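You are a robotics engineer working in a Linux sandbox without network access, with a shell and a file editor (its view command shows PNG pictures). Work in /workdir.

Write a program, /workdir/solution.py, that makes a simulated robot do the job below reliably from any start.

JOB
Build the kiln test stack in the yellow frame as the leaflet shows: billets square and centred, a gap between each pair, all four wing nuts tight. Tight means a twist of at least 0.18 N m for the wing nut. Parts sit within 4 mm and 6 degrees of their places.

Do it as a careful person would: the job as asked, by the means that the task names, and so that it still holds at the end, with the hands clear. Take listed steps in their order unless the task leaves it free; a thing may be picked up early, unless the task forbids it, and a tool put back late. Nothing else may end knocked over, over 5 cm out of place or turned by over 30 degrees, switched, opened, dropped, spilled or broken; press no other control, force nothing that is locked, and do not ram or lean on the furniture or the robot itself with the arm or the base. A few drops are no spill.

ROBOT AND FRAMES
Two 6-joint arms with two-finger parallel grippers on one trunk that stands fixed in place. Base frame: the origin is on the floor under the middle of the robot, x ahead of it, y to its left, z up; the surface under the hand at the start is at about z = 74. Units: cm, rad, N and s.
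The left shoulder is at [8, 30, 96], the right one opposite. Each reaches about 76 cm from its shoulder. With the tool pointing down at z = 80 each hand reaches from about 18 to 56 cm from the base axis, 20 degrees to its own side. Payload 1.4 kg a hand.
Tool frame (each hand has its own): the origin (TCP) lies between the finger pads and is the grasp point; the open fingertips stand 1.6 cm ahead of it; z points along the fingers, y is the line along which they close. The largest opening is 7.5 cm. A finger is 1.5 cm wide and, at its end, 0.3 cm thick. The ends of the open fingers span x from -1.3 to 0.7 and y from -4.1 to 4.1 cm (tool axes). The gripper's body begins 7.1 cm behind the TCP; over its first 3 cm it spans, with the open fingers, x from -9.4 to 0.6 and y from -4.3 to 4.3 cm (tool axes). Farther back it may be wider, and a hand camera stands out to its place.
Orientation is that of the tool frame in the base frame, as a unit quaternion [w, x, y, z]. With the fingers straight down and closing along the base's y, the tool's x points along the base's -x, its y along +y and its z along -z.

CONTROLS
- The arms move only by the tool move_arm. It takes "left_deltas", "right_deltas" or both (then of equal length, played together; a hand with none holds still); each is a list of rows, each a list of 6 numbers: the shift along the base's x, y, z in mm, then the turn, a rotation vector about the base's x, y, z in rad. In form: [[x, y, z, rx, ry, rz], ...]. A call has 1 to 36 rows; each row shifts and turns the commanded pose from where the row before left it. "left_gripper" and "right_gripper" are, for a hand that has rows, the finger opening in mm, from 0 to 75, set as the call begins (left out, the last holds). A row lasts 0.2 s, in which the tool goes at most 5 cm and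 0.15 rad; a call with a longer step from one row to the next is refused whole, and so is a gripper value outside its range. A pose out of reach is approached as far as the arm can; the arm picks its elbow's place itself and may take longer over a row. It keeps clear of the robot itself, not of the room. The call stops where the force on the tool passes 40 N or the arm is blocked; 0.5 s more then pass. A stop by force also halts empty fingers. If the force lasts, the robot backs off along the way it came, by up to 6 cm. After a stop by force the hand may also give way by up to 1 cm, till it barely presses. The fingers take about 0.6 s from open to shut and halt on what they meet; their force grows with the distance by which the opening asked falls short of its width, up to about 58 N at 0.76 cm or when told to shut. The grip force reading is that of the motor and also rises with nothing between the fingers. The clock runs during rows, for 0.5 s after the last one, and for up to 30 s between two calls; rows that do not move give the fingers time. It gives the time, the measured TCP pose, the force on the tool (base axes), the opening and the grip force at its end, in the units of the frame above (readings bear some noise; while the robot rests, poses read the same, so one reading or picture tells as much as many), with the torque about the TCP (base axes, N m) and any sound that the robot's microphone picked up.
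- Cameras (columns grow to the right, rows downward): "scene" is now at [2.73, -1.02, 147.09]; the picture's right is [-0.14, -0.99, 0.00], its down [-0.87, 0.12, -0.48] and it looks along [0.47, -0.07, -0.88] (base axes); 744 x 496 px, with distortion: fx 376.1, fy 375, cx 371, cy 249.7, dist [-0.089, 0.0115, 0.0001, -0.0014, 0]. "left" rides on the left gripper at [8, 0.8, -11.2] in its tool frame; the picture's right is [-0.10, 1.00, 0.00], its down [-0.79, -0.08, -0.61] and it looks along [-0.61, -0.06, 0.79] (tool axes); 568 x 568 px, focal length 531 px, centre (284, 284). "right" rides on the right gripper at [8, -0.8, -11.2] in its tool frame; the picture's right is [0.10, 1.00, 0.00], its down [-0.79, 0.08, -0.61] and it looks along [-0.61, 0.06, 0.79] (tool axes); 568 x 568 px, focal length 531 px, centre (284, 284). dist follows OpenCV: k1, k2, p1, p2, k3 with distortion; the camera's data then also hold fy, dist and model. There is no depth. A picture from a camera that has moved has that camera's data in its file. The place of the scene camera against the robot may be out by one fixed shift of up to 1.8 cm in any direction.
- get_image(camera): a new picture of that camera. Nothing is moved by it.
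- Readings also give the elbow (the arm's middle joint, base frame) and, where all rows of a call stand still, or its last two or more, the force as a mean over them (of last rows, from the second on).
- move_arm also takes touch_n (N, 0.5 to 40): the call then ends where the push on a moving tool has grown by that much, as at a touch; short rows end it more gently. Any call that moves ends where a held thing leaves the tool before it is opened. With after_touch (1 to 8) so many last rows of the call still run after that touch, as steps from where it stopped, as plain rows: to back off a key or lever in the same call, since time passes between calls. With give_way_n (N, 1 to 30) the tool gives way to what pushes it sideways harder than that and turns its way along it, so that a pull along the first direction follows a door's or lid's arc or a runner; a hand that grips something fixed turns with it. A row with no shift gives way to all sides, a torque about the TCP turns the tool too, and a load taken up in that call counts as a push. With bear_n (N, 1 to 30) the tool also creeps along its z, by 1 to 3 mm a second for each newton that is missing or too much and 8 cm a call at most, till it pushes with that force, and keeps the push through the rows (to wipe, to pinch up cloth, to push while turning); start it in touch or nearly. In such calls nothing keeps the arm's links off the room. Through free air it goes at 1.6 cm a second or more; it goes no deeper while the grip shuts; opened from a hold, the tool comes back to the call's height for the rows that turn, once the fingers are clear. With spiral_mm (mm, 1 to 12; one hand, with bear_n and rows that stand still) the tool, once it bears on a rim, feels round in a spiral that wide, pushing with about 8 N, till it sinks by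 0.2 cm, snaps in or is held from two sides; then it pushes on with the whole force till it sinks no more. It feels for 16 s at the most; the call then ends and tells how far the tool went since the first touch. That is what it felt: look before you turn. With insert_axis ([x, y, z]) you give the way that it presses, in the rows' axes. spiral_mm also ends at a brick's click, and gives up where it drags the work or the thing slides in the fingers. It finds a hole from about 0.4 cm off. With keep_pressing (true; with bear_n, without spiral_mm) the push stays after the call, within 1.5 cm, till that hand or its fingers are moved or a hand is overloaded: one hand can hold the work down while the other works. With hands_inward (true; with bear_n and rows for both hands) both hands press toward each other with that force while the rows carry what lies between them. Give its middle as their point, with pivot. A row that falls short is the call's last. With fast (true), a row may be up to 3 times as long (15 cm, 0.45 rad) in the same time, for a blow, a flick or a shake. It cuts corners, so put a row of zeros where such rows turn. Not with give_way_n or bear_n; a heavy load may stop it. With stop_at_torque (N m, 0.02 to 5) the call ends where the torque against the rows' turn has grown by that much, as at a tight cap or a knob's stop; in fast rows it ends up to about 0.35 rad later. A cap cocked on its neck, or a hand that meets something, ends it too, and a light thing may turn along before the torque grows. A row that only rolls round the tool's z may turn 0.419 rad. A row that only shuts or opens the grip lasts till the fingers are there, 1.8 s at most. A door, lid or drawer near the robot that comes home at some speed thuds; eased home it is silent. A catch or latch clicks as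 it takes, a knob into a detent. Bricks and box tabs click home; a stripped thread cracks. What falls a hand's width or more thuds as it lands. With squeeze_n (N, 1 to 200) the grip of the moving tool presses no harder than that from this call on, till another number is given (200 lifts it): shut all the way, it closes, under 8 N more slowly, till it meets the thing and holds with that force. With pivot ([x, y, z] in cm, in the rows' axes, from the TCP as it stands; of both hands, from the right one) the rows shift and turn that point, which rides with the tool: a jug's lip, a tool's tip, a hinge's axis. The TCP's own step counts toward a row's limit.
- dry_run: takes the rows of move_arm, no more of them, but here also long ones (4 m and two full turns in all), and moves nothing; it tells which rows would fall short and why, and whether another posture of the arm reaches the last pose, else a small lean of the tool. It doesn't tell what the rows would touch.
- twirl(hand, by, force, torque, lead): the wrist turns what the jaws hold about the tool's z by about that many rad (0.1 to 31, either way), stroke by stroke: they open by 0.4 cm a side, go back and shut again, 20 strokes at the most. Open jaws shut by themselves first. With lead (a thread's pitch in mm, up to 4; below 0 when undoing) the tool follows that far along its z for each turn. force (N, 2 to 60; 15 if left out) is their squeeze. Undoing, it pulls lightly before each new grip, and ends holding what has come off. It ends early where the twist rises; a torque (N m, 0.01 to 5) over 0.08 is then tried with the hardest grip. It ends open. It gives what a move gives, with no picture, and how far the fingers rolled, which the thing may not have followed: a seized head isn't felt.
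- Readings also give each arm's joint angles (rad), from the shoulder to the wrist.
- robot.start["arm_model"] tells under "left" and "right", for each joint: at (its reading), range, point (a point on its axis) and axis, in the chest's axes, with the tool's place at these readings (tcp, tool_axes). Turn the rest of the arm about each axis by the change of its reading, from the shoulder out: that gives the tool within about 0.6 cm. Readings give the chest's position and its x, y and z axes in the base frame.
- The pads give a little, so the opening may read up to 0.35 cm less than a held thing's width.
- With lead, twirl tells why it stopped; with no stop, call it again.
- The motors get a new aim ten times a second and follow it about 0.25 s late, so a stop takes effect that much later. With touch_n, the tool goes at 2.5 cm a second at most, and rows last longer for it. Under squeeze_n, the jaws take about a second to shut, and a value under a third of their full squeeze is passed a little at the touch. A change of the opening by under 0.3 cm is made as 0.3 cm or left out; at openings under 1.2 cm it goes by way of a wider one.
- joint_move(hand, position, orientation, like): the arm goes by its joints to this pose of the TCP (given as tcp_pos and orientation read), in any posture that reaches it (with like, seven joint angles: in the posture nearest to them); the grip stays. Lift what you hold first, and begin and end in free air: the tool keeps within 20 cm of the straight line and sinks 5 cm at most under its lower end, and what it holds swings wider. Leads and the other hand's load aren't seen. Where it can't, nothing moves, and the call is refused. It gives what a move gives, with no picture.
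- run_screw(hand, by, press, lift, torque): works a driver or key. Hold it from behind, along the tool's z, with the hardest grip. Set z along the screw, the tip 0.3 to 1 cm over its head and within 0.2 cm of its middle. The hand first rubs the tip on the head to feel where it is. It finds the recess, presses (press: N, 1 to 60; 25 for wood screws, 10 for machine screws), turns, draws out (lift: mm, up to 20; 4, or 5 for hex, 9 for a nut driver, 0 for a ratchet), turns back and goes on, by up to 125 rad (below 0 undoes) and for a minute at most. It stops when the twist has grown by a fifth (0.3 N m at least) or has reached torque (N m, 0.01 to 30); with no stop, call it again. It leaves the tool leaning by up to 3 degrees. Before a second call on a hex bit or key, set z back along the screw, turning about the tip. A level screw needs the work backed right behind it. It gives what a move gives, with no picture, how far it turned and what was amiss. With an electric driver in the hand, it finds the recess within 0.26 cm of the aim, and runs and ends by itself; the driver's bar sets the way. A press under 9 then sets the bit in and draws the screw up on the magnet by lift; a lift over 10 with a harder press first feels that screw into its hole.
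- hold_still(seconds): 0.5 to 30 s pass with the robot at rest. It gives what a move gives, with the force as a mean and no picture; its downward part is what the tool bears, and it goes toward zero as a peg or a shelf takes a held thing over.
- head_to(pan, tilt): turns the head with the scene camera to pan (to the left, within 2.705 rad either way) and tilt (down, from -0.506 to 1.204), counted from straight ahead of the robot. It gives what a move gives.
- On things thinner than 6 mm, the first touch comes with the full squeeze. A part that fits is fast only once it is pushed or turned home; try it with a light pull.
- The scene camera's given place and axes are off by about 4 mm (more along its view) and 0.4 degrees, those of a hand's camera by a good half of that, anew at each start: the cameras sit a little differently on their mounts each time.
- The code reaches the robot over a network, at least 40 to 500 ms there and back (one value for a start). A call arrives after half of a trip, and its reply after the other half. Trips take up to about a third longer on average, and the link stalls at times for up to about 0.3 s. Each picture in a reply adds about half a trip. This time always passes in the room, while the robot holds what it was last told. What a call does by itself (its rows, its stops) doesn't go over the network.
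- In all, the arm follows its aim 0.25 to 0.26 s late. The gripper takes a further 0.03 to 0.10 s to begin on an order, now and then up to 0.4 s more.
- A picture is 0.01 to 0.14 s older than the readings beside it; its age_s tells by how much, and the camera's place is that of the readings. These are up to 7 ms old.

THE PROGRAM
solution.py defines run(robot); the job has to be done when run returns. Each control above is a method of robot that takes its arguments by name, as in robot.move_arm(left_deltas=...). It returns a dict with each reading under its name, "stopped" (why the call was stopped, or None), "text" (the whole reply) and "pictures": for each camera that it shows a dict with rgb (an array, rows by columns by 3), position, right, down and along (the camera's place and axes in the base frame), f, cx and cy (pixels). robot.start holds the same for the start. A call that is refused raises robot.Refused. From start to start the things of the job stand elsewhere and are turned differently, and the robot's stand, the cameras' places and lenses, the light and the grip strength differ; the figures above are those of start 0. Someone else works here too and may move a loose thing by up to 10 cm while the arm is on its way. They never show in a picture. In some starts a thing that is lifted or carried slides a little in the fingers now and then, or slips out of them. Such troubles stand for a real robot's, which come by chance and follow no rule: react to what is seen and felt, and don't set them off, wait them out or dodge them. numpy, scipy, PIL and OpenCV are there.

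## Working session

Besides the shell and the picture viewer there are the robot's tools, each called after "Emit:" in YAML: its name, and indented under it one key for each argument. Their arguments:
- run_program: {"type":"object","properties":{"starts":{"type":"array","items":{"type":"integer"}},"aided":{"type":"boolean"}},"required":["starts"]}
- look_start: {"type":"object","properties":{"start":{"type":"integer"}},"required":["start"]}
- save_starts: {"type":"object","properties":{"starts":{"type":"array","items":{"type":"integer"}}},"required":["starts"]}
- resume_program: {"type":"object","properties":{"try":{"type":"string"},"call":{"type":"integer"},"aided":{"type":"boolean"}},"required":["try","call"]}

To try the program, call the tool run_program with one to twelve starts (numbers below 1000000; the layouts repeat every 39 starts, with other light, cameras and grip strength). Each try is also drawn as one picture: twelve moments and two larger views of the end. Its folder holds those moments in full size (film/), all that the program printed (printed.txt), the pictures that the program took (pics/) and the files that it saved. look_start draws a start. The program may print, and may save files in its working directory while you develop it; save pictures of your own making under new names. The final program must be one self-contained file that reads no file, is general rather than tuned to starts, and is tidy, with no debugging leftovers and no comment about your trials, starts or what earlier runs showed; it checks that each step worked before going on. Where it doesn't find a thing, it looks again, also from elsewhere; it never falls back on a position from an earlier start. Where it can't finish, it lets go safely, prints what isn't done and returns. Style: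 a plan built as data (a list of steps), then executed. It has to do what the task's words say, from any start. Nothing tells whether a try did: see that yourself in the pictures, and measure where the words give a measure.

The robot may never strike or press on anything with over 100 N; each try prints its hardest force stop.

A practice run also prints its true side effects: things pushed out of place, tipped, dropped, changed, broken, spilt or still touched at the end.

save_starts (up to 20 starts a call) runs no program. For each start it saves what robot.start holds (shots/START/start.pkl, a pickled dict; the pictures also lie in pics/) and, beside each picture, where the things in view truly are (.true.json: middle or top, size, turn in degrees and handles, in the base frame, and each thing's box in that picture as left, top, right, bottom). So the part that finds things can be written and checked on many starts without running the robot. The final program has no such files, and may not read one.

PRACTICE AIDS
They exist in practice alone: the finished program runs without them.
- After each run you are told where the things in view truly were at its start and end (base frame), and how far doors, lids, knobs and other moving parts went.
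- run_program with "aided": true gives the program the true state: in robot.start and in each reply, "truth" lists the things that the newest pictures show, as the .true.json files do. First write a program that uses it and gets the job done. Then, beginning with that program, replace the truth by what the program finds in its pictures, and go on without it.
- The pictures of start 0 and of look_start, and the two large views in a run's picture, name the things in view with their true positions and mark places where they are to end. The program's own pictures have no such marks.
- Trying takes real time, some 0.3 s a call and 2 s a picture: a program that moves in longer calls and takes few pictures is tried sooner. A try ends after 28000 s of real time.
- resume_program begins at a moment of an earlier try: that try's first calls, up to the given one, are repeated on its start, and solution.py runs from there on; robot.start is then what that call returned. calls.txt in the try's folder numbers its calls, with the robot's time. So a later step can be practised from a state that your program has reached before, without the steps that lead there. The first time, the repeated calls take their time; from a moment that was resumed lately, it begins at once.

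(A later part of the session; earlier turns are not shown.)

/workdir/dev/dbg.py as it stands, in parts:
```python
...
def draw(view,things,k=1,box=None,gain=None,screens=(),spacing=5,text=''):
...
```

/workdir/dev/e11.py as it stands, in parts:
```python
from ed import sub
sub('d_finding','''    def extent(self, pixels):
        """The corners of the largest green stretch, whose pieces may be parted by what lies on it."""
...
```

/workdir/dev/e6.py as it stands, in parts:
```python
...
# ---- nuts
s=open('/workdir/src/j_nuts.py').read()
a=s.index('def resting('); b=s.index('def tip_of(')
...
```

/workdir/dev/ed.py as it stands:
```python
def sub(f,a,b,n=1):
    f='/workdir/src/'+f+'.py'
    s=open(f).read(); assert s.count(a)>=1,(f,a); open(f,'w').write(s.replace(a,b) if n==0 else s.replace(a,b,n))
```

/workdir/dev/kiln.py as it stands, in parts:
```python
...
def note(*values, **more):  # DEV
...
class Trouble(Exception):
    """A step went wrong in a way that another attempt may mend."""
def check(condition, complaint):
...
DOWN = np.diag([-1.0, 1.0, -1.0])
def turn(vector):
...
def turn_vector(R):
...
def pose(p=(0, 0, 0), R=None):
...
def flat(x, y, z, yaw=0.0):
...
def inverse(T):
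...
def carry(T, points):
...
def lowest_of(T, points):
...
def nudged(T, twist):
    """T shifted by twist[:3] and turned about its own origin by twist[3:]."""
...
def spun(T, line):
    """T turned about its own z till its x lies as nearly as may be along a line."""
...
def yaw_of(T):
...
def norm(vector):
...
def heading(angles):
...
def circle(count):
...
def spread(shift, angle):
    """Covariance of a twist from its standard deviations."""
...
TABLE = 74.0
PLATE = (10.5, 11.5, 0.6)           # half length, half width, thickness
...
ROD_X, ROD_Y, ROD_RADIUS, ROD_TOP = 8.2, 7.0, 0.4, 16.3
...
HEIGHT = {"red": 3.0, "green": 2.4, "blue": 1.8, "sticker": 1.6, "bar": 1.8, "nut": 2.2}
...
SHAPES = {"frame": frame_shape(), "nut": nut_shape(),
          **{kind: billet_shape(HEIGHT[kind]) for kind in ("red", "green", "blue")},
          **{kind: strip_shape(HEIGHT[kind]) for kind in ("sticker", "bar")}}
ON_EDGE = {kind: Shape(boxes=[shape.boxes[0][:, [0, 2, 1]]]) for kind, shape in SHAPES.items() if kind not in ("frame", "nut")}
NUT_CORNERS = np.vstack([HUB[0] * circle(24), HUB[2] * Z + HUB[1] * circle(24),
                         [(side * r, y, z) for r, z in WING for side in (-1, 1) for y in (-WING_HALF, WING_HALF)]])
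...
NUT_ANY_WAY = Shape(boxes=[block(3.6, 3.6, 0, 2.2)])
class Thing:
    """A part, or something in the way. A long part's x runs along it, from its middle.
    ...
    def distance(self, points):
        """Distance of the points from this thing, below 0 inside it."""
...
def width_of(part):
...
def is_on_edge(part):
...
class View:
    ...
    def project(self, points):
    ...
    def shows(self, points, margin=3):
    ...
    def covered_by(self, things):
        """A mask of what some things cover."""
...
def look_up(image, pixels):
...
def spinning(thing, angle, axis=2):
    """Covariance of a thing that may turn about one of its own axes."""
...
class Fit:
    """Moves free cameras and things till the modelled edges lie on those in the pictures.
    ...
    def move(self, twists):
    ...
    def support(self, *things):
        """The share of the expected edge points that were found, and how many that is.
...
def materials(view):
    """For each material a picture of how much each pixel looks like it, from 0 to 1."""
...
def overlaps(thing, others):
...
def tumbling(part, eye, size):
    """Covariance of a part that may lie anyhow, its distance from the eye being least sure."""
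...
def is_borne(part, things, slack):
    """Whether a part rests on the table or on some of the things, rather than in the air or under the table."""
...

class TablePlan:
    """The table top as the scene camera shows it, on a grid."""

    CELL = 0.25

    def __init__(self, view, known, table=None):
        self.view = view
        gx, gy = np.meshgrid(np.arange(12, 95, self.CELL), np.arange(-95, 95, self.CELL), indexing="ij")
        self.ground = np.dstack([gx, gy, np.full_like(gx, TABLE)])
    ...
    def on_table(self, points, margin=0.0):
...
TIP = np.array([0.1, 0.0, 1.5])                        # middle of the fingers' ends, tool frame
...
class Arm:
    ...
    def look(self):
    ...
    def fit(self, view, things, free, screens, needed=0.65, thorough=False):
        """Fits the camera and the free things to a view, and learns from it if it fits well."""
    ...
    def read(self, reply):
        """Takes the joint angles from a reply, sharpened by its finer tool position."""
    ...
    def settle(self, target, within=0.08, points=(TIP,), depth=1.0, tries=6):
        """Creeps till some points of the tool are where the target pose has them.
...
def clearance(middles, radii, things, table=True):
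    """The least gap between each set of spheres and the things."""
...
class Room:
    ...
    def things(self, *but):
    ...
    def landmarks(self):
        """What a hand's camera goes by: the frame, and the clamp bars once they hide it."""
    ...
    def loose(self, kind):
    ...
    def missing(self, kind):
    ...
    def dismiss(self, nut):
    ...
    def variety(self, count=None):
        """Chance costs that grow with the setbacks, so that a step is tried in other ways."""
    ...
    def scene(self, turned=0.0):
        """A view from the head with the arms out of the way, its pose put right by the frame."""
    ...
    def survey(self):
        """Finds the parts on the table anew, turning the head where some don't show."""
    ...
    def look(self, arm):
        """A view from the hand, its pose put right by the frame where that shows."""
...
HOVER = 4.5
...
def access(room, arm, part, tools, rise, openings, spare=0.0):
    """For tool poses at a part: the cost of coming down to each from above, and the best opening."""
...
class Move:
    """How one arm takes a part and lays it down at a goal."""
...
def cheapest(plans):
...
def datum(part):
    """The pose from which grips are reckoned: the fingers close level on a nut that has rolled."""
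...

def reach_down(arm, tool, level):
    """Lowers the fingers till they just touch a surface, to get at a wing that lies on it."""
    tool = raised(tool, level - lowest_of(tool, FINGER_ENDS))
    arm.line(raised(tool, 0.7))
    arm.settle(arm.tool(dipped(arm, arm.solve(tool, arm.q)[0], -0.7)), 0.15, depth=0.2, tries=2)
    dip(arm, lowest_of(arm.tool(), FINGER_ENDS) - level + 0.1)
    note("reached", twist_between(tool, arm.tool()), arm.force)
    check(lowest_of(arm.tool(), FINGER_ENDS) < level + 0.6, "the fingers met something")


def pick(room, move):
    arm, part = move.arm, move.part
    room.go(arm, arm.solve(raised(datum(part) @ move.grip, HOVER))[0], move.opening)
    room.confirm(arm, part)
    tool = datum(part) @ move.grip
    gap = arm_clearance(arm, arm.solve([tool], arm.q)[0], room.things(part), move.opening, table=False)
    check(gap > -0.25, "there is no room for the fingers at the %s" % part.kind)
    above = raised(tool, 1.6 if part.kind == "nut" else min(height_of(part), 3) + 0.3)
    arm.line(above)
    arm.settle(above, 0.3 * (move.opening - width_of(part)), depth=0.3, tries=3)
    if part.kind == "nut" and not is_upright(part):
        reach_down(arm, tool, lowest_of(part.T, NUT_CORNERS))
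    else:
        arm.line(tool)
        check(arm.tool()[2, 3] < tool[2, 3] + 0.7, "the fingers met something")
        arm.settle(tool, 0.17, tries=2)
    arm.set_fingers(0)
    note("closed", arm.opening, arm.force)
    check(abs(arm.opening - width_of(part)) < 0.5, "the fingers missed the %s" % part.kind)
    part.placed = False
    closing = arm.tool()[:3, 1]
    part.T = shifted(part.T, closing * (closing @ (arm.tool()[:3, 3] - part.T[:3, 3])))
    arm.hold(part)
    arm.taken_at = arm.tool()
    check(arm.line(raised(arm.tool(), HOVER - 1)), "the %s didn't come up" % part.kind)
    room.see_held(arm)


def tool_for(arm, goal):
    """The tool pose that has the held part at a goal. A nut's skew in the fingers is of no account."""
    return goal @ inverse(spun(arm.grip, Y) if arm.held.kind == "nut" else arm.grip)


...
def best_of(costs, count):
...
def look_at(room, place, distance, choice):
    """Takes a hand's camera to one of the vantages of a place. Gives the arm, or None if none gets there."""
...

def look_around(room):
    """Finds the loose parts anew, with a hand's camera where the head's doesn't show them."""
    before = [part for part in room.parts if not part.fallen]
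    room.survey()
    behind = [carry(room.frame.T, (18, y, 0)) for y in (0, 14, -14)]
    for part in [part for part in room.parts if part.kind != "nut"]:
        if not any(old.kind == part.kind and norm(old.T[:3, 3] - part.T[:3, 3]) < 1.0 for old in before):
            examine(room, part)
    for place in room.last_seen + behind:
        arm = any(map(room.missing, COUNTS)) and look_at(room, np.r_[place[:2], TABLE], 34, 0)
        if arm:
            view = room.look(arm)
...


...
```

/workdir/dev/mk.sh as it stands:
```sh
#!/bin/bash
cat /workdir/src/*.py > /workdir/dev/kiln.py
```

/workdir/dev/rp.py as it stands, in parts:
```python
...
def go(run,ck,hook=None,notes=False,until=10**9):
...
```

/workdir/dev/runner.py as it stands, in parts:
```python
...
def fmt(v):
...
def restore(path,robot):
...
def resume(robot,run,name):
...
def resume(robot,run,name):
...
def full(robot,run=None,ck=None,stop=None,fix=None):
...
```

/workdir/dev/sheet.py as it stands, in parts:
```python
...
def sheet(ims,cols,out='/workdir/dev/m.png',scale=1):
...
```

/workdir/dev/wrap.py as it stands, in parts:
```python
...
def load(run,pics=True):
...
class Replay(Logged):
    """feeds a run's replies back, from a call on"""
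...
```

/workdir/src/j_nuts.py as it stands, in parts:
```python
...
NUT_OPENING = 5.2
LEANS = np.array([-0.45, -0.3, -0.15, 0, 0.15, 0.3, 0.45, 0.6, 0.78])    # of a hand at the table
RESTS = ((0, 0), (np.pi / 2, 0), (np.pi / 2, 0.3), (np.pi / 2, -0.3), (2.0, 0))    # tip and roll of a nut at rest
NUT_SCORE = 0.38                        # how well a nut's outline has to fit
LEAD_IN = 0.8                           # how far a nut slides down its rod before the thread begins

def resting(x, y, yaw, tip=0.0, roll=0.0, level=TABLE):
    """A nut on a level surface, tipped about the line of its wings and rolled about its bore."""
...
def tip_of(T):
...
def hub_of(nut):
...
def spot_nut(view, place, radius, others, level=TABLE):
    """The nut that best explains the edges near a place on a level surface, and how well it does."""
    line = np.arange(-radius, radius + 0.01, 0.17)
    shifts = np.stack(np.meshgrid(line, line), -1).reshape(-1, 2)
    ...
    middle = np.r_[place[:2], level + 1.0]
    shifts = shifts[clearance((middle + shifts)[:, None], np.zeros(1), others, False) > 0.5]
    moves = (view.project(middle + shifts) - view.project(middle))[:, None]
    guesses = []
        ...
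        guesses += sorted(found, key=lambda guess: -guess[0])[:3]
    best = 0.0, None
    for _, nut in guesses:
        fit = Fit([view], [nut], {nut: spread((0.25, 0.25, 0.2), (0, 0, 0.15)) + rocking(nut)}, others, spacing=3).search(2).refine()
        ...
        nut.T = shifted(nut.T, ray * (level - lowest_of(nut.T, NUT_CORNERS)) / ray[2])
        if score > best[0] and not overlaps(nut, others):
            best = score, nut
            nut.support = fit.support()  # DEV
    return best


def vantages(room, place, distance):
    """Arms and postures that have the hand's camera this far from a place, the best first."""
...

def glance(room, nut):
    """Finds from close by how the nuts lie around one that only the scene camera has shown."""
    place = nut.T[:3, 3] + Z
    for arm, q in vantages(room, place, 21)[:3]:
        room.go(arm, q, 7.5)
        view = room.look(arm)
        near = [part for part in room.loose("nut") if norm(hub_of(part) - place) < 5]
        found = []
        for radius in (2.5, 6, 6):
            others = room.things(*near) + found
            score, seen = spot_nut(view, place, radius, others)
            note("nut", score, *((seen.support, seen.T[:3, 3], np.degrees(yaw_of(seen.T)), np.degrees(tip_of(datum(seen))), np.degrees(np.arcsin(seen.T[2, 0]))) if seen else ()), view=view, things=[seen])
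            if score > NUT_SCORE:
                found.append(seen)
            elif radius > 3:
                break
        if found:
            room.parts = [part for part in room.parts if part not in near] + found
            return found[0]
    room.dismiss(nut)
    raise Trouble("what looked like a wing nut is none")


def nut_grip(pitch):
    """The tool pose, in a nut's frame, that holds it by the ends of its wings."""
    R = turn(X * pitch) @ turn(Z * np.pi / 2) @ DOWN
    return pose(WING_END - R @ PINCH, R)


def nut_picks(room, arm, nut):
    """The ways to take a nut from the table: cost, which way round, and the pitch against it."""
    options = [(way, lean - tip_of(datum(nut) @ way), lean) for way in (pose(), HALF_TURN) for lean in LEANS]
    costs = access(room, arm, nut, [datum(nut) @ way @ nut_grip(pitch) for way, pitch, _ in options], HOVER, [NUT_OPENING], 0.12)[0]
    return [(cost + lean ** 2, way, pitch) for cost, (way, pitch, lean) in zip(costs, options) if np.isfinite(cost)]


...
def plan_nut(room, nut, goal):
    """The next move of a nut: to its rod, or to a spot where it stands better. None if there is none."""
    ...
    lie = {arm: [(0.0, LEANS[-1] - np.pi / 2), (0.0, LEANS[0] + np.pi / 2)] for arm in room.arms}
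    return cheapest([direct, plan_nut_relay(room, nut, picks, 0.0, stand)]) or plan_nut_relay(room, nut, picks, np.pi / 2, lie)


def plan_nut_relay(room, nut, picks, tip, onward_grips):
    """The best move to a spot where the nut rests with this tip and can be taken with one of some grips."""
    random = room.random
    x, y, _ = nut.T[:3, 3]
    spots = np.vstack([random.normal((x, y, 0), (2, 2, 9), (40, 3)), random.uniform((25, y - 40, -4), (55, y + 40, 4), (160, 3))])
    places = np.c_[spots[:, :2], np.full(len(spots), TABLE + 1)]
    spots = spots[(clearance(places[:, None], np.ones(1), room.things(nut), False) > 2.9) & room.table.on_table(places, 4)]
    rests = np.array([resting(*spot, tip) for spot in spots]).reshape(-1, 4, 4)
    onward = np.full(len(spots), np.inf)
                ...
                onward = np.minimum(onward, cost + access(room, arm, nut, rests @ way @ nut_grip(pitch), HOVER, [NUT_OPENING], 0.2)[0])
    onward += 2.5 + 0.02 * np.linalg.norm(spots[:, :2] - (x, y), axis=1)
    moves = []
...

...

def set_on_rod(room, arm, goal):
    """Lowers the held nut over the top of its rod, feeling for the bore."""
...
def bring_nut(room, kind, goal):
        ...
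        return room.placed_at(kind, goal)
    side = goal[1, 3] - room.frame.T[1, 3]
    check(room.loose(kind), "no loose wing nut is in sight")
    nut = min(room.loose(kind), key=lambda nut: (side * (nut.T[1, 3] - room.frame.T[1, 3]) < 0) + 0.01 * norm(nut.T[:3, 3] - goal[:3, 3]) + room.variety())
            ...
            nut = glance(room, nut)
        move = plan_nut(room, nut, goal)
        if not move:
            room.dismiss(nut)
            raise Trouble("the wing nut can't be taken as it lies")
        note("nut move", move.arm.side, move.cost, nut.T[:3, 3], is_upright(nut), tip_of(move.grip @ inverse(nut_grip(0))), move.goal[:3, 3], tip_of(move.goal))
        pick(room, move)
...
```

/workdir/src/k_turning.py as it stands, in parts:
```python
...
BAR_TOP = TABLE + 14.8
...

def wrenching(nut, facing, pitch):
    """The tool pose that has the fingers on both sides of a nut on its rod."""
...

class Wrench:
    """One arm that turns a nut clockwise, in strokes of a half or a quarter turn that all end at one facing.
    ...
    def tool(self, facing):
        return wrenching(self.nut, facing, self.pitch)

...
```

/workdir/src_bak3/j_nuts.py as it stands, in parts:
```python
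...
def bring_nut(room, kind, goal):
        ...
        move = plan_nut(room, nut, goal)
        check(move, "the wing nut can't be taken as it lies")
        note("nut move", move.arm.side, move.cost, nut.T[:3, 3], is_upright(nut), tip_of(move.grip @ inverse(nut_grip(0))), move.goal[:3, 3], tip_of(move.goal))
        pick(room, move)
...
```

```bash
cd /workdir/dev; cat > e12.py <<'E'
from ed import sub
sub('j_nuts','NUT_SCORE = 0.38                        # how well a nut\'s outline has to fit\n','')
sub('j_nuts','"""The nut that best explains the edges near a place on a level surface, and how well it does."""','"""The nut that best explains the edges near a place on a level surface, or None."""')
sub('j_nuts','''    shifts = shifts[clearance((middle + shifts)[:, None], np.zeros(1), others, False) > 0.5]
''','''    free, below = (clearance((middle + shifts - down * Z)[:, None], np.zeros(1), others) for down in (0, 1))
    shifts = shifts[(free > 0.5) & (below < 1.2)]
''')
sub('j_nuts','''    best = 0.0, None
''','''    best = 0.38, None
''')
sub('j_nuts','''        if score > best[0] and not overlaps(nut, others):
            best = score, nut
            nut.support = fit.support()  # DEV
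    return best
''','''        if score > best[0] and fit.support()[0] > 0.66 and not overlaps(nut, others):
            best = score, nut
            nut.support = fit.support()  # DEV
    nut = best[1]  # DEV
    note("nut", best[0], *((nut.support, nut.T[:3, 3], np.degrees(yaw_of(nut.T)), np.degrees(tip_of(datum(nut))), np.degrees(np.arcsin(nut.T[2, 0]))) if nut else ("none", place)), view=view, things=[nut])
    return best[1]
''')
s=open('/workdir/src/j_nuts.py').read()
a=s.index('def glance('); b=s.index('def nut_grip(')
s=s[:a]+'''def glance(room, nut):
    """Finds from close by how the nuts lie around one whose place is only roughly known."""
    place = nut.T[:3, 3] + Z
    for arm, q in vantages(room, place, 21)[:3]:
        room.go(arm, q, 7.5)
        view = room.look(arm)
        near = [part for part in room.loose("nut") if norm(hub_of(part) - place) < 5]
        found = []
        for radius in (2.5, 6, 6):
            seen = spot_nut(view, place, radius, room.things(*near) + found)
            if seen:
                found.append(seen)
            elif radius > 3:
                break
        if found:
            room.parts = [part for part in room.parts if part not in near] + found
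            return
    room.dismiss(nut)


def choose_nut(room, goal):
    """The handiest loose nut for a rod, seen from close by. One that has dropped on the frame comes first."""
    def effort(nut):
        other_side = (goal[1, 3] - room.frame.T[1, 3]) * (nut.T[1, 3] - room.frame.T[1, 3]) < 0
        return other_side + 0.01 * norm(nut.T[:3, 3] - goal[:3, 3]) + room.variety() - 2 * (hub_of(nut)[2] > TABLE + 1.4)

    while room.loose("nut"):
        nut = min(room.loose("nut"), key=effort)
        if nut.shape is not NUT_ANY_WAY:
            return nut
        glance(room, nut)
    raise Trouble("no loose wing nut is in sight")


'''+s[b:]
s=s.replace('''def nut_picks(''','''def hub_grip(point, facing, pitch):
    """The tool pose that has the fingers on both sides of a hub that stands at a point."""
    R = turn(Z * facing) @ turn(-Y * pitch) @ DOWN
    corner = point + 0.35 * Z - (0.63 - 0.8 * pitch) * heading(facing)
    return pose(corner - R @ (0.63, 0, TIP[2]), R)


def nut_picks(''')
s=s.replace('''    return cheapest([direct, plan_nut_relay(room, nut, picks, 0.0, stand)]) or plan_nut_relay(room, nut, picks, np.pi / 2, lie)


def plan_nut_relay(room, nut, picks, tip, onward_grips):
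    """The best move to a spot where the nut rests with this tip and can be taken with one of some grips."""
    random = room.random
    x, y, _ = nut.T[:3, 3]
    spots = np.vstack([random.normal((x, y, 0), (2, 2, 9), (40, 3)), random.uniform((25, y - 40, -4), (55, y + 40, 4), (160, 3))])
    places = np.c_[spots[:, :2], np.full(len(spots), TABLE + 1)]
    spots = spots[(clearance(places[:, None], np.ones(1), room.things(nut), False) > 2.9) & room.table.on_table(places, 4)]
''','''    return (cheapest([direct, plan_nut_relay(room, nut, picks, 0.0, stand)])
            or plan_nut_relay(room, nut, picks, np.pi / 2, lie) or plan_pinch(room, nut))


def nut_spots(room, nut):
    """Free places on the table for a nut, as x, y and yaw."""
    x, y, _ = nut.T[:3, 3]
    spots = np.vstack([room.random.normal((x, y, 0), (2, 2, 9), (40, 3)), room.random.uniform((25, y - 40, -4), (55, y + 40, 4), (160, 3))])
    places = np.c_[spots[:, :2], np.full(len(spots), TABLE + 1)]
    return spots[(clearance(places[:, None], np.ones(1), room.things(nut), False) > 2.9) & room.table.on_table(places, 4)]


def plan_pinch(room, nut):
    """A move to a handier spot with the nut held across its hub, for where its wings' ends can't be got at."""
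    foot = flat(*hub_of(nut)[:2], lowest_of(nut.T, NUT_CORNERS), yaw_of(datum(nut)))
    tools = np.array([hub_grip(foot[:3, 3], yaw_of(foot) + way, lean) for way in (0, np.pi) for lean in LEANS])
    shifts = np.array([flat(x, y, TABLE, yaw) @ inverse(foot) for x, y, yaw in nut_spots(room, nut)])
    moves = []
    for arm in room.arms if len(shifts) else ():
        costs, openings = access(room, arm, nut, tools, HOVER, [4.0, 3.2])
        costs += np.tile(LEANS, 2) ** 2
        for i in best_of(costs, 2):
            ends = shifts @ tools[i]
            total = costs[i] + access(room, arm, nut, ends, HOVER, [NUT_OPENING], 0.1)[0]
            total += 0.2 * np.abs(np.linalg.norm(ends[:, :2, 3] - arm.points[0, :2], axis=1) - 42)
            total += 0.03 * np.linalg.norm(ends[:, :3, 3] - foot[:3, 3], axis=1)
            moves.append(Move(total.min(), arm, nut, inverse(datum(nut)) @ tools[i], openings[i], shifts[total.argmin()] @ nut.T))
    return cheapest(moves)


def plan_nut_relay(room, nut, picks, tip, onward_grips):
    """The best move to a spot where the nut rests with this tip and can be taken with one of some grips."""
    spots = nut_spots(room, nut)
''')
s=s.replace('np.linalg.norm(spots[:, :2] - (x, y), axis=1)','np.linalg.norm(spots[:, :2] - nut.T[:2, 3], axis=1)')
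a=s.index('    view = room.look(arm)\n    score, seen = spot_nut(view, nut.T'); b=s.index('def set_on_rod(')
s=s[:a]+'''    seen = spot_nut(room.look(arm), nut.T[:3, 3], 2.0, room.things(nut))
    if seen:
        nut.T = seen.T
    else:
        nut.shape = NUT_ANY_WAY


'''+s[b:]
a=s.index('    side = goal[1, 3] - room.frame.T[1, 3]\n'); b=s.index('        move = plan_nut(room, nut, goal)')
s=s[:a]+'''    nut = None
    for _ in range(7):
        if not nut or nut.shape is NUT_ANY_WAY:
            nut = choose_nut(room, goal)
'''+s[b:]
s=s.replace('''        if not move:
            room.dismiss(nut)
            raise Trouble("the wing nut can't be taken as it lies")
''','''        check(move, "the wing nut can't be taken as it lies")
''')
open('/workdir/src/j_nuts.py','w').write(s)
s=open('/workdir/src/k_turning.py').read()
a=s.index('def wrenching('); b=s.index('class Wrench')
s=s[:a]+s[b:]
s=s.replace('wrenching(self.nut, facing, self.pitch)','hub_grip(self.nut.T[:3, 3], facing, self.pitch)').replace('wrenching(nut, facing, pitch)','hub_grip(nut.T[:3, 3], facing, pitch)')
open('/workdir/src/k_turning.py','w').write(s)
sub('h_parts','''    arm.settle(above, 0.3 * (move.opening - width_of(part)), depth=0.3, tries=3)
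''','''    width, leeway = (1.55, 0.75) if is_pinch(part, move.grip) else (width_of(part), 0.5)
    arm.settle(above, 0.3 * (move.opening - width), depth=0.3, tries=3)
''')
sub('h_parts','check(abs(arm.opening - width_of(part)) < 0.5,','check(abs(arm.opening - width) < leeway,')
sub('h_parts','''def reach_down(''','''def is_pinch(part, grip):
    """Whether a grip holds a nut across its hub, not by the ends of its wings."""
    return part.kind == "nut" and abs(grip[0, 1]) + abs(grip[1, 0]) < 1


def reach_down(''')
sub('h_parts','''    return goal @ inverse(spun(arm.grip, Y) if arm.held.kind == "nut" else arm.grip)
''','''    by_wings = arm.held.kind == "nut" and not is_pinch(arm.held, inverse(arm.grip))
    return goal @ inverse(spun(arm.grip, Y) if by_wings else arm.grip)
''')
sub('h_parts','abs(grip[0, 1]) + abs(grip[1, 0]) < 1','abs(grip[0, 1]) < 0.5')
sub('z_plan','''def look_around(room):
    """Finds the loose parts anew, with a hand's camera where the head's doesn't show them."""
    before = [part for part in room.parts if not part.fallen]
    room.survey()
''','''def search_frame(room):
    """Looks for a wing nut that has dropped on the stack or on the frame's plate."""
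    top, plate = BAR_TOP - HEIGHT["bar"], TABLE + PLATE[2]
    for x, levels in ((0, (top, BAR_TOP)), (-ROD_X, (plate,)), (ROD_X, (plate,))):
        place = carry(room.frame.T, (x, 0, levels[0] - TABLE))
        arm = look_at(room, place, 27, 0)
        view = arm and room.look(arm)
        for level in levels if arm else ():
            nut = spot_nut(view, place, 11, room.things(), level)
            if nut:
                return room.parts.append(nut)


def look_around(room):
    """Finds the loose parts anew, with a hand's camera where the head's doesn't show them."""
    before = [part for part in room.parts if not part.fallen]
    nut_lost = room.missing("nut") and len(room.landmarks()) > 2
    room.survey()
    if nut_lost and (room.setbacks > 1 or any(room.frame.distance(place) < 10 for place in room.last_seen)):
        search_frame(room)
''')
E
python e12.py; bash mk.sh; python undef.py; cat > n11.py <<'E'
from rp import *
run='040_start203'
rb=Replay(run,0); room=R.restore(glob.glob('/workdir/runs/'+run)[0]+f'/ck_19.pkl',rb)
room.parts=[p for p in room.parts if p.placed]
arm=room.arms[1]; goal=room.frame.T@flat(-ROD_X,-ROD_Y,ROD_TOP)
for tip in (0,np.pi/2):
  for d in (54,58,61,64):
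    b=-0.6; s=''
    for yaw in np.arange(0,np.pi,np.pi/12):
        nut=Thing('nut',resting(*(arm.points[0]+d*heading(b))[:2],b+yaw,tip))
        m=plan_pinch(room,nut); s+='-e'[len(nut_picks(room,arm,nut))>0]+'-p'[bool(m)]+' '
    print(round(tip,1),d,s)
E
time python n11.py
```

```text
unused local values in note
unused local more in note
unused local x in billet_shape
unused local y in billet_shape
unused local side in nut_shape
unused local eye in outline
unused local step in outline
unused local here in pixel_motion
unused local .0 in genexpr
unused local .0 in genexpr
unused local spacing in edges
unused local .0 in genexpr
unused local .0 in genexpr
unused local .0 in genexpr
unused local .0 in genexpr
unused local looks in candidates
unused local pixels in candidates
unused local seen in candidates
unused local free in candidates
unused local .0 in genexpr
unused local .0 in genexpr
unused local .0 in genexpr
unused local opening in hand_outlines
unused local sign in hand_outlines
unused local here in camera_jacobian
unused local rows in settle
unused local error in settle
unused local across in part_spheres
unused local .0 in genexpr
unused local but in things
unused local kind in loose
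unused local kind in placed_at
unused local goal in placed_at
unused local .0 in genexpr
unused local .0 in genexpr
unused local view in search
unused local guessers in search
unused local place in search
unused local radius in search
unused local before in search
unused local .0 in genexpr
unused local .0 in genexpr
unused local .0 in genexpr
unused local .0 in genexpr
unused local heights in access
unused local T in access
unused local room in place_options
unused local arm in place_options
unused local grips in place_options
unused local rise in place_options
unused local .0 in genexpr
unused local part in all_picks
unused local poses in stretch
unused local grip in stretch
unused local goal in bring_nearer
unused local .0 in genexpr
unused local .0 in genexpr
unused local goal in rod_approach
unused local goal in plan_nut
unused local .0 in genexpr
unused local facing in plan_wrench
unused local .0 in genexpr
unused local .0 in genexpr
unused local .0 in genexpr
unused local kind in get_ready
unused local kind in clear_hands
unused local z in make_plan
unused {'run', 'strip_shape', 'billet_shape'}
0 54 -p ep ep ep ep ep e- ep ep ep ep ep 
0 58 -p -p ep ep ep e- e- e- ep ep ep -p 
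0 61 -p -p -p ep e- e- e- e- e- ep -p -p 
0 64 -p -p -p -- e- e- e- e- e- -- -p -p 
1.6 54 -p ep ep ep ep ep e- ep ep ep ep ep 
1.6 58 -p -p ep ep ep e- e- e- ep ep ep -p 
1.6 61 -p -p -p ep e- e- e- e- e- ep -p -p 
1.6 64 -p -p -p -- -- e- e- e- -- -- -p -p 
real	0m12.746s
user	0m12.786s
sys	0m0.124s
```

```bash
cd /workdir; grep -H -E "examined|lay flat|found (sticker|bar|red|green|blue)|searched|TROUBLE|CHECKPOINT" runs/03[789]*/notes.txt | awk -F: '{print substr($1,6,11), $2}' | cut -c1-150 | grep -B1 -A3 examined | head -90; cat dev/t_drop.py
```

```text
037_start60 39 CHECKPOINT 100 call 39 t 99.70
037_start60 46 examined sticker ((sticker True False [47.21 -46.90 75.46])) <5>
037_start60 46 lay flat right 0.83 [47.21 -46.90 75.46] False [-2.44 0.00 1.11] 0.30 [40.24 -48.22] 18.04
037_start60 48 found sticker True [47.22 -46.97 75.49] 63.16 <6>
037_start60 63 found red True [37.88 28.55 75.50] 5.41 <10>
037_start60 73 CHECKPOINT 101 call 73 t 173.00
037_start60 87 examined red ((red True False [40.37 -7.69 78.21])) <14>
037_start60 87 lay flat right 1.71 [40.37 -7.69 78.21] False [2.53 -0.00 0.71] 0.42 [36.69 -35.36] 169.42
037_start60 89 found red True [40.36 -7.63 78.17] 156.32 <15>
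037_start61 34 CHECKPOINT 0 call 34 t 85.10
--
037_start61 45 CHECKPOINT 100 call 45 t 111.70
037_start61 58 examined sticker ((sticker True True [32.12 27.93 71.79])) <6>
037_start61 58 TROUBLE the fallen sticker can't be taken as it lies
037_start61 65 examined sticker ((sticker True False [30.09 27.76 77.05])) <8>
037_start61 65 lay flat left 1.47 [30.09 27.76 77.05] False [-1.61 0.00 1.10] 0.54 [41.46 40.25] 18.35
037_start61 67 found sticker True [29.95 27.62 77.21] 45.41 <9>
037_start61 83 found green True [28.34 -28.66 75.20] 0.88 <13>
037_start61 92 CHECKPOINT 101 call 92 t 211.70
037_start61 105 examined green ((green True False [32.54 -17.63 77.75])) <17>
037_start61 105 lay flat right 2.56 [32.54 -17.63 77.75] False [-3.63 0.00 0.95] 0.42 [39.73 -62.28] 42.40
037_start61 107 found green True [32.48 -17.60 77.70] 100.64 <18>
037_start61 121 found blue True [28.09 -46.22 74.90] 0.29 <22>
--
037_start62 40 CHECKPOINT 100 call 40 t 105.60
037_start62 53 examined sticker ((sticker True False [45.48 -11.67 75.64])) <6>
037_start62 53 TROUBLE the fallen sticker can't be taken as it lies
037_start62 66 examined sticker ((sticker True False [45.48 -11.66 75.67])) <9>
037_start62 66 lay flat left 2.64 [45.48 -11.66 75.67] False [1.61 -0.00 1.10] 0.54 [31.40 4.05] 107.78
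037_start62 70 found sticker True [45.65 -11.74 75.41] 175.62 <10>
037_start62 84 found bar True [61.13 -7.39 74.90] 102.46 <14>
--
038_start60 39 CHECKPOINT 100 call 39 t 98.30
038_start60 46 examined sticker ((sticker True True [36.55 -40.87 81.34])) <5>
038_start60 46 lay flat right 0.80 [36.55 -40.87 81.34] True [1.61 -0.00 1.35] 0.54 [38.98 -43.74] 178.96
038_start60 48 found sticker False [36.55 -40.87 81.34] 131.67 <6>
038_start60 48 TROUBLE the sticker isn't where it was
038_start60 55 examined sticker ((sticker True False [41.15 -43.97 75.34])) <8>
038_start60 55 lay flat right 0.77 [41.15 -43.97 75.34] False [1.61 -0.00 1.10] 0.54 [40.90 -43.57] 163.81
038_start60 57 found sticker True [41.05 -43.90 75.42] 131.52 <9>
038_start60 73 found sticker True [58.00 38.90 74.80] 90.97 <13>
--
038_start60 91 CHECKPOINT 102 call 91 t 217.00
038_start60 99 examined red ((red True False [59.60 65.32 75.69])) <18>
038_start60 99 TROUBLE the fallen red can't be taken as it lies
038_start60 106 examined red ((red False False [59.77 65.48 75.50])) <20>
038_start61 36 CHECKPOINT 0 call 36 t 89.80
038_start61 40 found sticker True [47.29 35.87 74.80] 92.38 <2>
038_start61 49 CHECKPOINT 100 call 49 t 125.10
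038_start61 60 examined sticker () <5>
038_start61 62 examined sticker () <6>
038_start61 64 searched (sticker) <7>
038_start61 66 searched () <8>
038_start61 66 lay flat left 1.97 [58.30 0.15 85.22] False [1.69 -0.00 1.05] 0.66 [44.08 4.88] 139.08
--
038_start61 73 TROUBLE the fingers missed the sticker
038_start61 85 examined sticker () <11>
038_start61 87 examined sticker () <12>
038_start61 89 searched (sticker) <13>
038_start61 92 searched () <14>
038_start61 92 lay flat left 7.51 [57.35 -7.02 79.36] True [9.09 -0.00 1.30] 0.66 [44.41 40.08] -160.29
--
038_start61 97 TROUBLE the sticker isn't where it was
038_start61 110 examined sticker ((sticker True False [58.09 9.12 84.12])) <17>
038_start61 110 lay flat left 3.05 [58.09 9.12 84.12] False [-3.79 0.00 1.05] 0.66 [49.17 25.90] -80.82
038_start61 112 found sticker False [58.09 9.12 84.12] 1.07 <18>
038_start61 112 TROUBLE the sticker isn't where it was
--
038_start61 125 CHECKPOINT 101 call 125 t 372.60
038_start61 137 examined bar ((bar False False [58.45 -60.81 74.90])) <22>
038_start61 139 examined sticker () <23>
038_start61 141 examined sticker () <24>
038_start61 143 searched () <25>
038_start61 143 lay flat right 1.43 [40.62 -37.27 79.31] False [1.61 -0.00 1.10] 0.54 [41.41 -59.12] 113.62
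038_start61 145 found sticker False [40.62 -37.27 79.31] 90.97 <26>
038_start61 145 TROUBLE the sticker isn't where it was
038_start61 157 examined sticker () <28>
038_start61 161 examined sticker () <29>
038_start61 163 searched (sticker) <30>
038_start61 166 searched () <31>
038_start61 166 lay flat right 2.22 [52.39 -19.04 84.80] False [-1.69 0.00 1.05] 0.66 [39.98 -60.20] 44.82
--
038_start61 168 TROUBLE the sticker isn't where it was
038_start61 181 examined sticker ((sticker True False [61.50 -4.14 75.08])) <34>
038_start61 181 TROUBLE the fallen sticker can't be taken as it lies
038_start61 185 found sticker True [43.47 -41.08 74.80] 92.82 <35>
038_start61 194 CHECKPOINT 102 call 194 t 598.10
038_start61 207 examined sticker ((sticker True True [66.02 -3.60 84.78])) <38>
038_start61 209 examined sticker ((sticker True False [29.82 -36.48 77.90])) <39>
038_start61 209 TROUBLE the fallen sticker can't be taken as it lies
import os
for k in ('OMP_NUM_THREADS','OPENBLAS_NUM_THREADS','MKL_NUM_THREADS'): os.environ[k]='1'
import sys; sys.path.insert(0,'/workdir/dev')
import kiln as K, runner as R, numpy as np, cv2, traceback, time
from kiln import *
def drop(room,kind,where,rng):
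    parts=room.loose(kind); opts=[]
    for part in parts:
        grips,gc=grips_of(part)
        for arm,(c,o,w) in all_picks(room,part).items():
            i=np.argmin(c+gc); opts.append(Move((c+gc)[i],arm,part,(HALF_TURN if w[i] else pose())@grips[i],o[i],None))
    m=cheapest(opts)
    if not m: return False
    pick(room,m); arm=m.arm
    fs=free_spots(room,m.part,2.5)
    for _ in range(600):
        if where=='parts':
            o=[p for p in room.parts if p.kind in('red','green','blue') and p is not m.part and lies_low(p.T)]; c=o[rng.integers(len(o))].T[:3,3]+rng.normal(0,(3,3,0))+Z*rng.uniform(6,12); roll=0
        elif where=='frame': c=room.frame.T[:3,3]+rng.normal(0,(6,9,0))+Z*rng.uniform(18,20); roll=0
        else: S_=fs[rng.integers(len(fs))]; c=S_[:3,3]+Z*rng.uniform(3,7); roll=rng.choice([-1,1])*1.35
        T=tool_for(arm,flat(*c,yaw_of(S_)+np.pi*rng.integers(2) if where=='edge' else rng.uniform(-3.2,3.2))@pose(R=turn(X*roll))); q,ok=arm.solve(T)
        if ok and q[2]>.6 and arm_clearance(arm,q[None],room.things(m.part),7,(m.part,arm.grip))[0]>1 and route(arm,q,room.things(m.part)): break
    room.go(arm,q); arm.held=None; room.forget(m.part); arm.set_fingers(7); arm.line(raised(arm.tool(),2))
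    K.note('DROPPED',kind,where,c)
    return True
def run(robot):
    try: run_(robot)
    except Exception: print(traceback.format_exc()[-600:])
def run_(robot):
    cv2.setNumThreads(1); robot=R.setup(robot); room=Room(robot); rng=np.random.default_rng(robot.number)
    plan=make_plan(); carry_out(room,*plan[0]); R.checkpoint(room,0)
    print('missing',[k for k in COUNTS if room.missing(k)])
    S=[[('sticker','edge'),('sticker','edge'),('red','edge')],[('sticker','edge'),('bar','edge'),('sticker','parts')],[('sticker','edge'),('bar','edge'),('green','edge')]][robot.number%3]
    for i,(kind,where) in enumerate(S):
        try:
            if not drop(room,kind,where,rng): print('no pick',kind); continue
        except Trouble as t: print('staging',t)
        R.checkpoint(room,100+i)
        for room.setbacks in (1,2,3):
            try:
                t0=time.process_time(); recover(room); print(kind,where,'attempt',room.setbacks,'missing',[k for k in COUNTS if room.missing(k)],'cpu %.0f'%(time.process_time()-t0))
                if not any(room.missing(k) for k in COUNTS if k!='nut'): break
            except Trouble as t: print(kind,where,t); K.note('TROUBLE',t)
            except Exception: print(traceback.format_exc()[-700:]); return
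        room.setbacks=0
    clear_hands(room,None); room.scene()
```

```bash
cd /workdir/dev; cat > e13.py <<'E'
from ed import sub
sub('d_finding','''class TablePlan:''','''def likeness(view, kind, known):
    """How much each pixel looks like a part of a kind. What known things cover tells less."""
    looks = materials(view)
    own = looks[kind] if kind in ("sticker", "bar") else np.maximum(looks[kind], looks["wood"])
    own = np.where(view.covered_by(known) > 0, 0.35 + 0.35 * own, own)
    return cv2.GaussianBlur(own.astype(np.float32), (0, 0), 1.5)


def centre_line(part, views, known):
    """The unrolled pose near a part's that has its colours all along it in every view."""
    random, maps = np.random.default_rng(0), [likeness(view, part.kind, known) for view in views]
    half = SHAPES[part.kind].boxes[0, 1]
    body = np.array([(x, y, z) for x in np.linspace(-1, 1, 13) for y, z in 0.85 * half[2] * circle(4)[:, :2]]) * (half[0] - 0.2, 1, 1)
    start = flat(*part.T[:3, 3], yaw_of(part.T))
    mean, doubt = np.zeros(6), tumbling(Thing(part.kind, start), views[0].T[:3, 3], 1.7)
    for _ in range(14):
        twists = random.multivariate_normal(mean, doubt, 700)
        points = body @ (Rotation.from_rotvec(twists[:, 3:]).as_matrix() @ start[:3, :3]).swapaxes(1, 2) + (start[:3, 3] + twists[:, :3])[:, None]
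        scores = sum(np.where(view.shows(points), look_up(own, view.project(points)), 0.45).mean(1) for view, own in zip(views, maps))
        best = twists[np.argsort(0.3 * np.maximum(TABLE - points[..., 2].min(1), 0) - scores)[:60]]
        mean, doubt = best.mean(0), 0.25 * doubt + np.cov(best.T)
    line = nudged(start, mean)[:3]
    return pose(line[:, 3], turn(Z * yaw_of(line)) @ turn(-Y * np.arcsin(line[2, 0])))


def locate(part, views, known):
    """Fits a part that may lie anyhow to several views at once. Gives the support."""
    results = []
    line = centre_line(part, views, known)
    for shape, roll in [(SHAPES[part.kind], roll) for roll in (0, 0.3, -0.3, 0.6, -0.6)] + [(ON_EDGE[part.kind], roll) for roll in (0, 0.4, -0.4)]:
        guess, cameras = Thing(part.kind, line @ pose(R=turn(X * roll)), shape), [view.T for view in views]
        doubt = spread(0.15 + 0.1 * width_of(guess), 0.03) + spinning(guess, 0.1, 0)
        fit = Fit(views, [guess], {guess: doubt, **{view: spread(0.08, 0.001) for view in views}}, known, spacing=4).best(2, 0.9)
        for view, T in zip(views, cameras):
            view.T = T
        note("located", part.kind, is_on_edge(guess), roll, fit.support(), guess.T[:3, 3], np.degrees(turn_vector(flat(0, 0, 0, -yaw_of(guess.T))[:3, :3] @ guess.T[:3, :3])))
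        results.append((fit.support()[0] * is_borne(guess, known, 0.7), guess))
    support, guess = max(results, key=lambda result: result[0])
    part.T, part.shape = guess.T, guess.shape
    return support


class TablePlan:''')
E
python e13.py; bash mk.sh; cat > lo.py <<'E'
from rp import *
def views_of(run,ck,calls):
    d=glob.glob(f'/workdir/runs/{run}*')[0]; start,L=load(d); rb=Replay(d,0)
    room=R.resume(rb,run,ck); out=[]
    for c in calls:
        n,name,k,r,t=L[c-1]; assert name=='get_image',(c,name)
        cam=k['camera']
        for a in room.arms:
            a.held=None
            for m in L[:c-1]:
                if a.side+'_tcp_pos' in m[3]: last=m[3]
                if m[0]>c-8 and a.side+'_tcp_pos' in m[3]: a.read(m[3])
            a.read(last)
        rb.n=c-1
        if cam=='scene':
            room.park=lambda arm:None; v=room.scene(room.turned)
        else: v=room.look(room.arms[cam=='right'])
        out.append(v)
    return room,out,L
def scene_before(run,c):
    start,L=load(glob.glob(f'/workdir/runs/{run}*')[0]); last=None; head=0
    for n,name,k,r,t in L[:c]:
        if name=='head_to': head=k['pan']-start['head pan, tilt'][0]
        if name=='get_image' and k['camera']=='scene' and abs(head)<.01: last=n
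    return last
CASES=[('040_start202',6,'green',(46.9,15.3,75.2,136),(178,180)),('040_start202',6,'green',(46.9,15.3,75.2,136),(193,196)),('040_start202',6,'green',(46.9,15.3,75.2,136),(209,)),
 ('037_start61',100,'sticker',(32.1,27.9,72,45),(58,65)),('038_start60',100,'sticker',(36.55,-40.87,81.3,131),(46,48)),('037_start60',101,'red',(40.4,-7.7,78.2,156),(87,89)),
 ('038_start61',100,'sticker',(58.3,.15,85.2,0),(60,62)),('037_start62',100,'sticker',(45.5,-11.7,75.6,175),(53,66)),('037_start61',101,'green',(32.5,-17.6,77.7,100),(105,107))]
if __name__=='__main__':
  ims=[]
  for i in map(int,sys.argv[1].split(',')):
    run,ck,kind,g,calls=CASES[i]
    room,vs,L=views_of(run,ck,[scene_before(run,calls[0]),*calls])
    if run=='040_start202': room.parts=[p for p in room.parts if not(p.kind=='green' and not p.placed)]
    part=Thing(kind,flat(*g[:3],np.radians(g[3])))
    if len(sys.argv)>2: K.note=lambda *v,**k: print(' '.join(R.fmt(x) for x in v)[:150])
    t=time.time(); s=locate(part,vs,room.things())
    print(i,run,kind,round(s,2),is_on_edge(part),part.T[:3,3],np.degrees(turn_vector(flat(0,0,0,-yaw_of(part.T))[:3,:3]@part.T[:3,:3])),'%.1fs'%(time.time()-t))
    u=vs[0].project(part.T[:3,3]).astype(int); x0=np.clip(u[0]-71,0,744-142); y0=np.clip(u[1]-71,0,496-142)
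    row=[draw(vs[0],[part],4,(x0,y0,x0+142,y0+142),screens=room.things())]+[draw(v,[part],screens=room.things()) for v in vs[1:]]
    ims+=(row+row[-1:])[:3]
  sheet(ims,6,scale=.45)
E
python lo.py 0,1,2,3,4,5,6,7,8
```

```text
0 040_start202 green 0.5 False [47.52 15.21 76.9 ] [32.09 -5.76  1.66] 2.3s
1 040_start202 green 0.45 False [47.22 14.39 78.2 ] [ 14.44 -17.03   2.17] 2.8s
2 040_start202 green 0.69 False [47.01 15.75 76.2 ] [26.32 -2.56  0.6 ] 1.5s
3 037_start61 sticker 0.98 False [30.15 27.72 77.06] [-9.6  11.62  0.98] 1.9s
4 038_start60 sticker 0.63 False [ 41.15 -44.44  76.71] [-8.74 -9.15 -0.7 ] 2.1s
5 037_start60 red 0.32 False [42.76 -9.17 80.98] [ 34.29 -26.59   8.37] 2.9s
6 038_start61 sticker 0.0 False [70.89 -2.74 80.99] [ 0.09 24.02 -0.02] 0.7s
7 037_start62 sticker 0.68 True [ 45.9  -11.29  79.5 ] [  1.98 -30.35   0.54] 2.3s
8 037_start61 green 0.92 False [ 32.52 -17.72  77.71] [ 1.71 -0.04  0.  ] 2.3s
```

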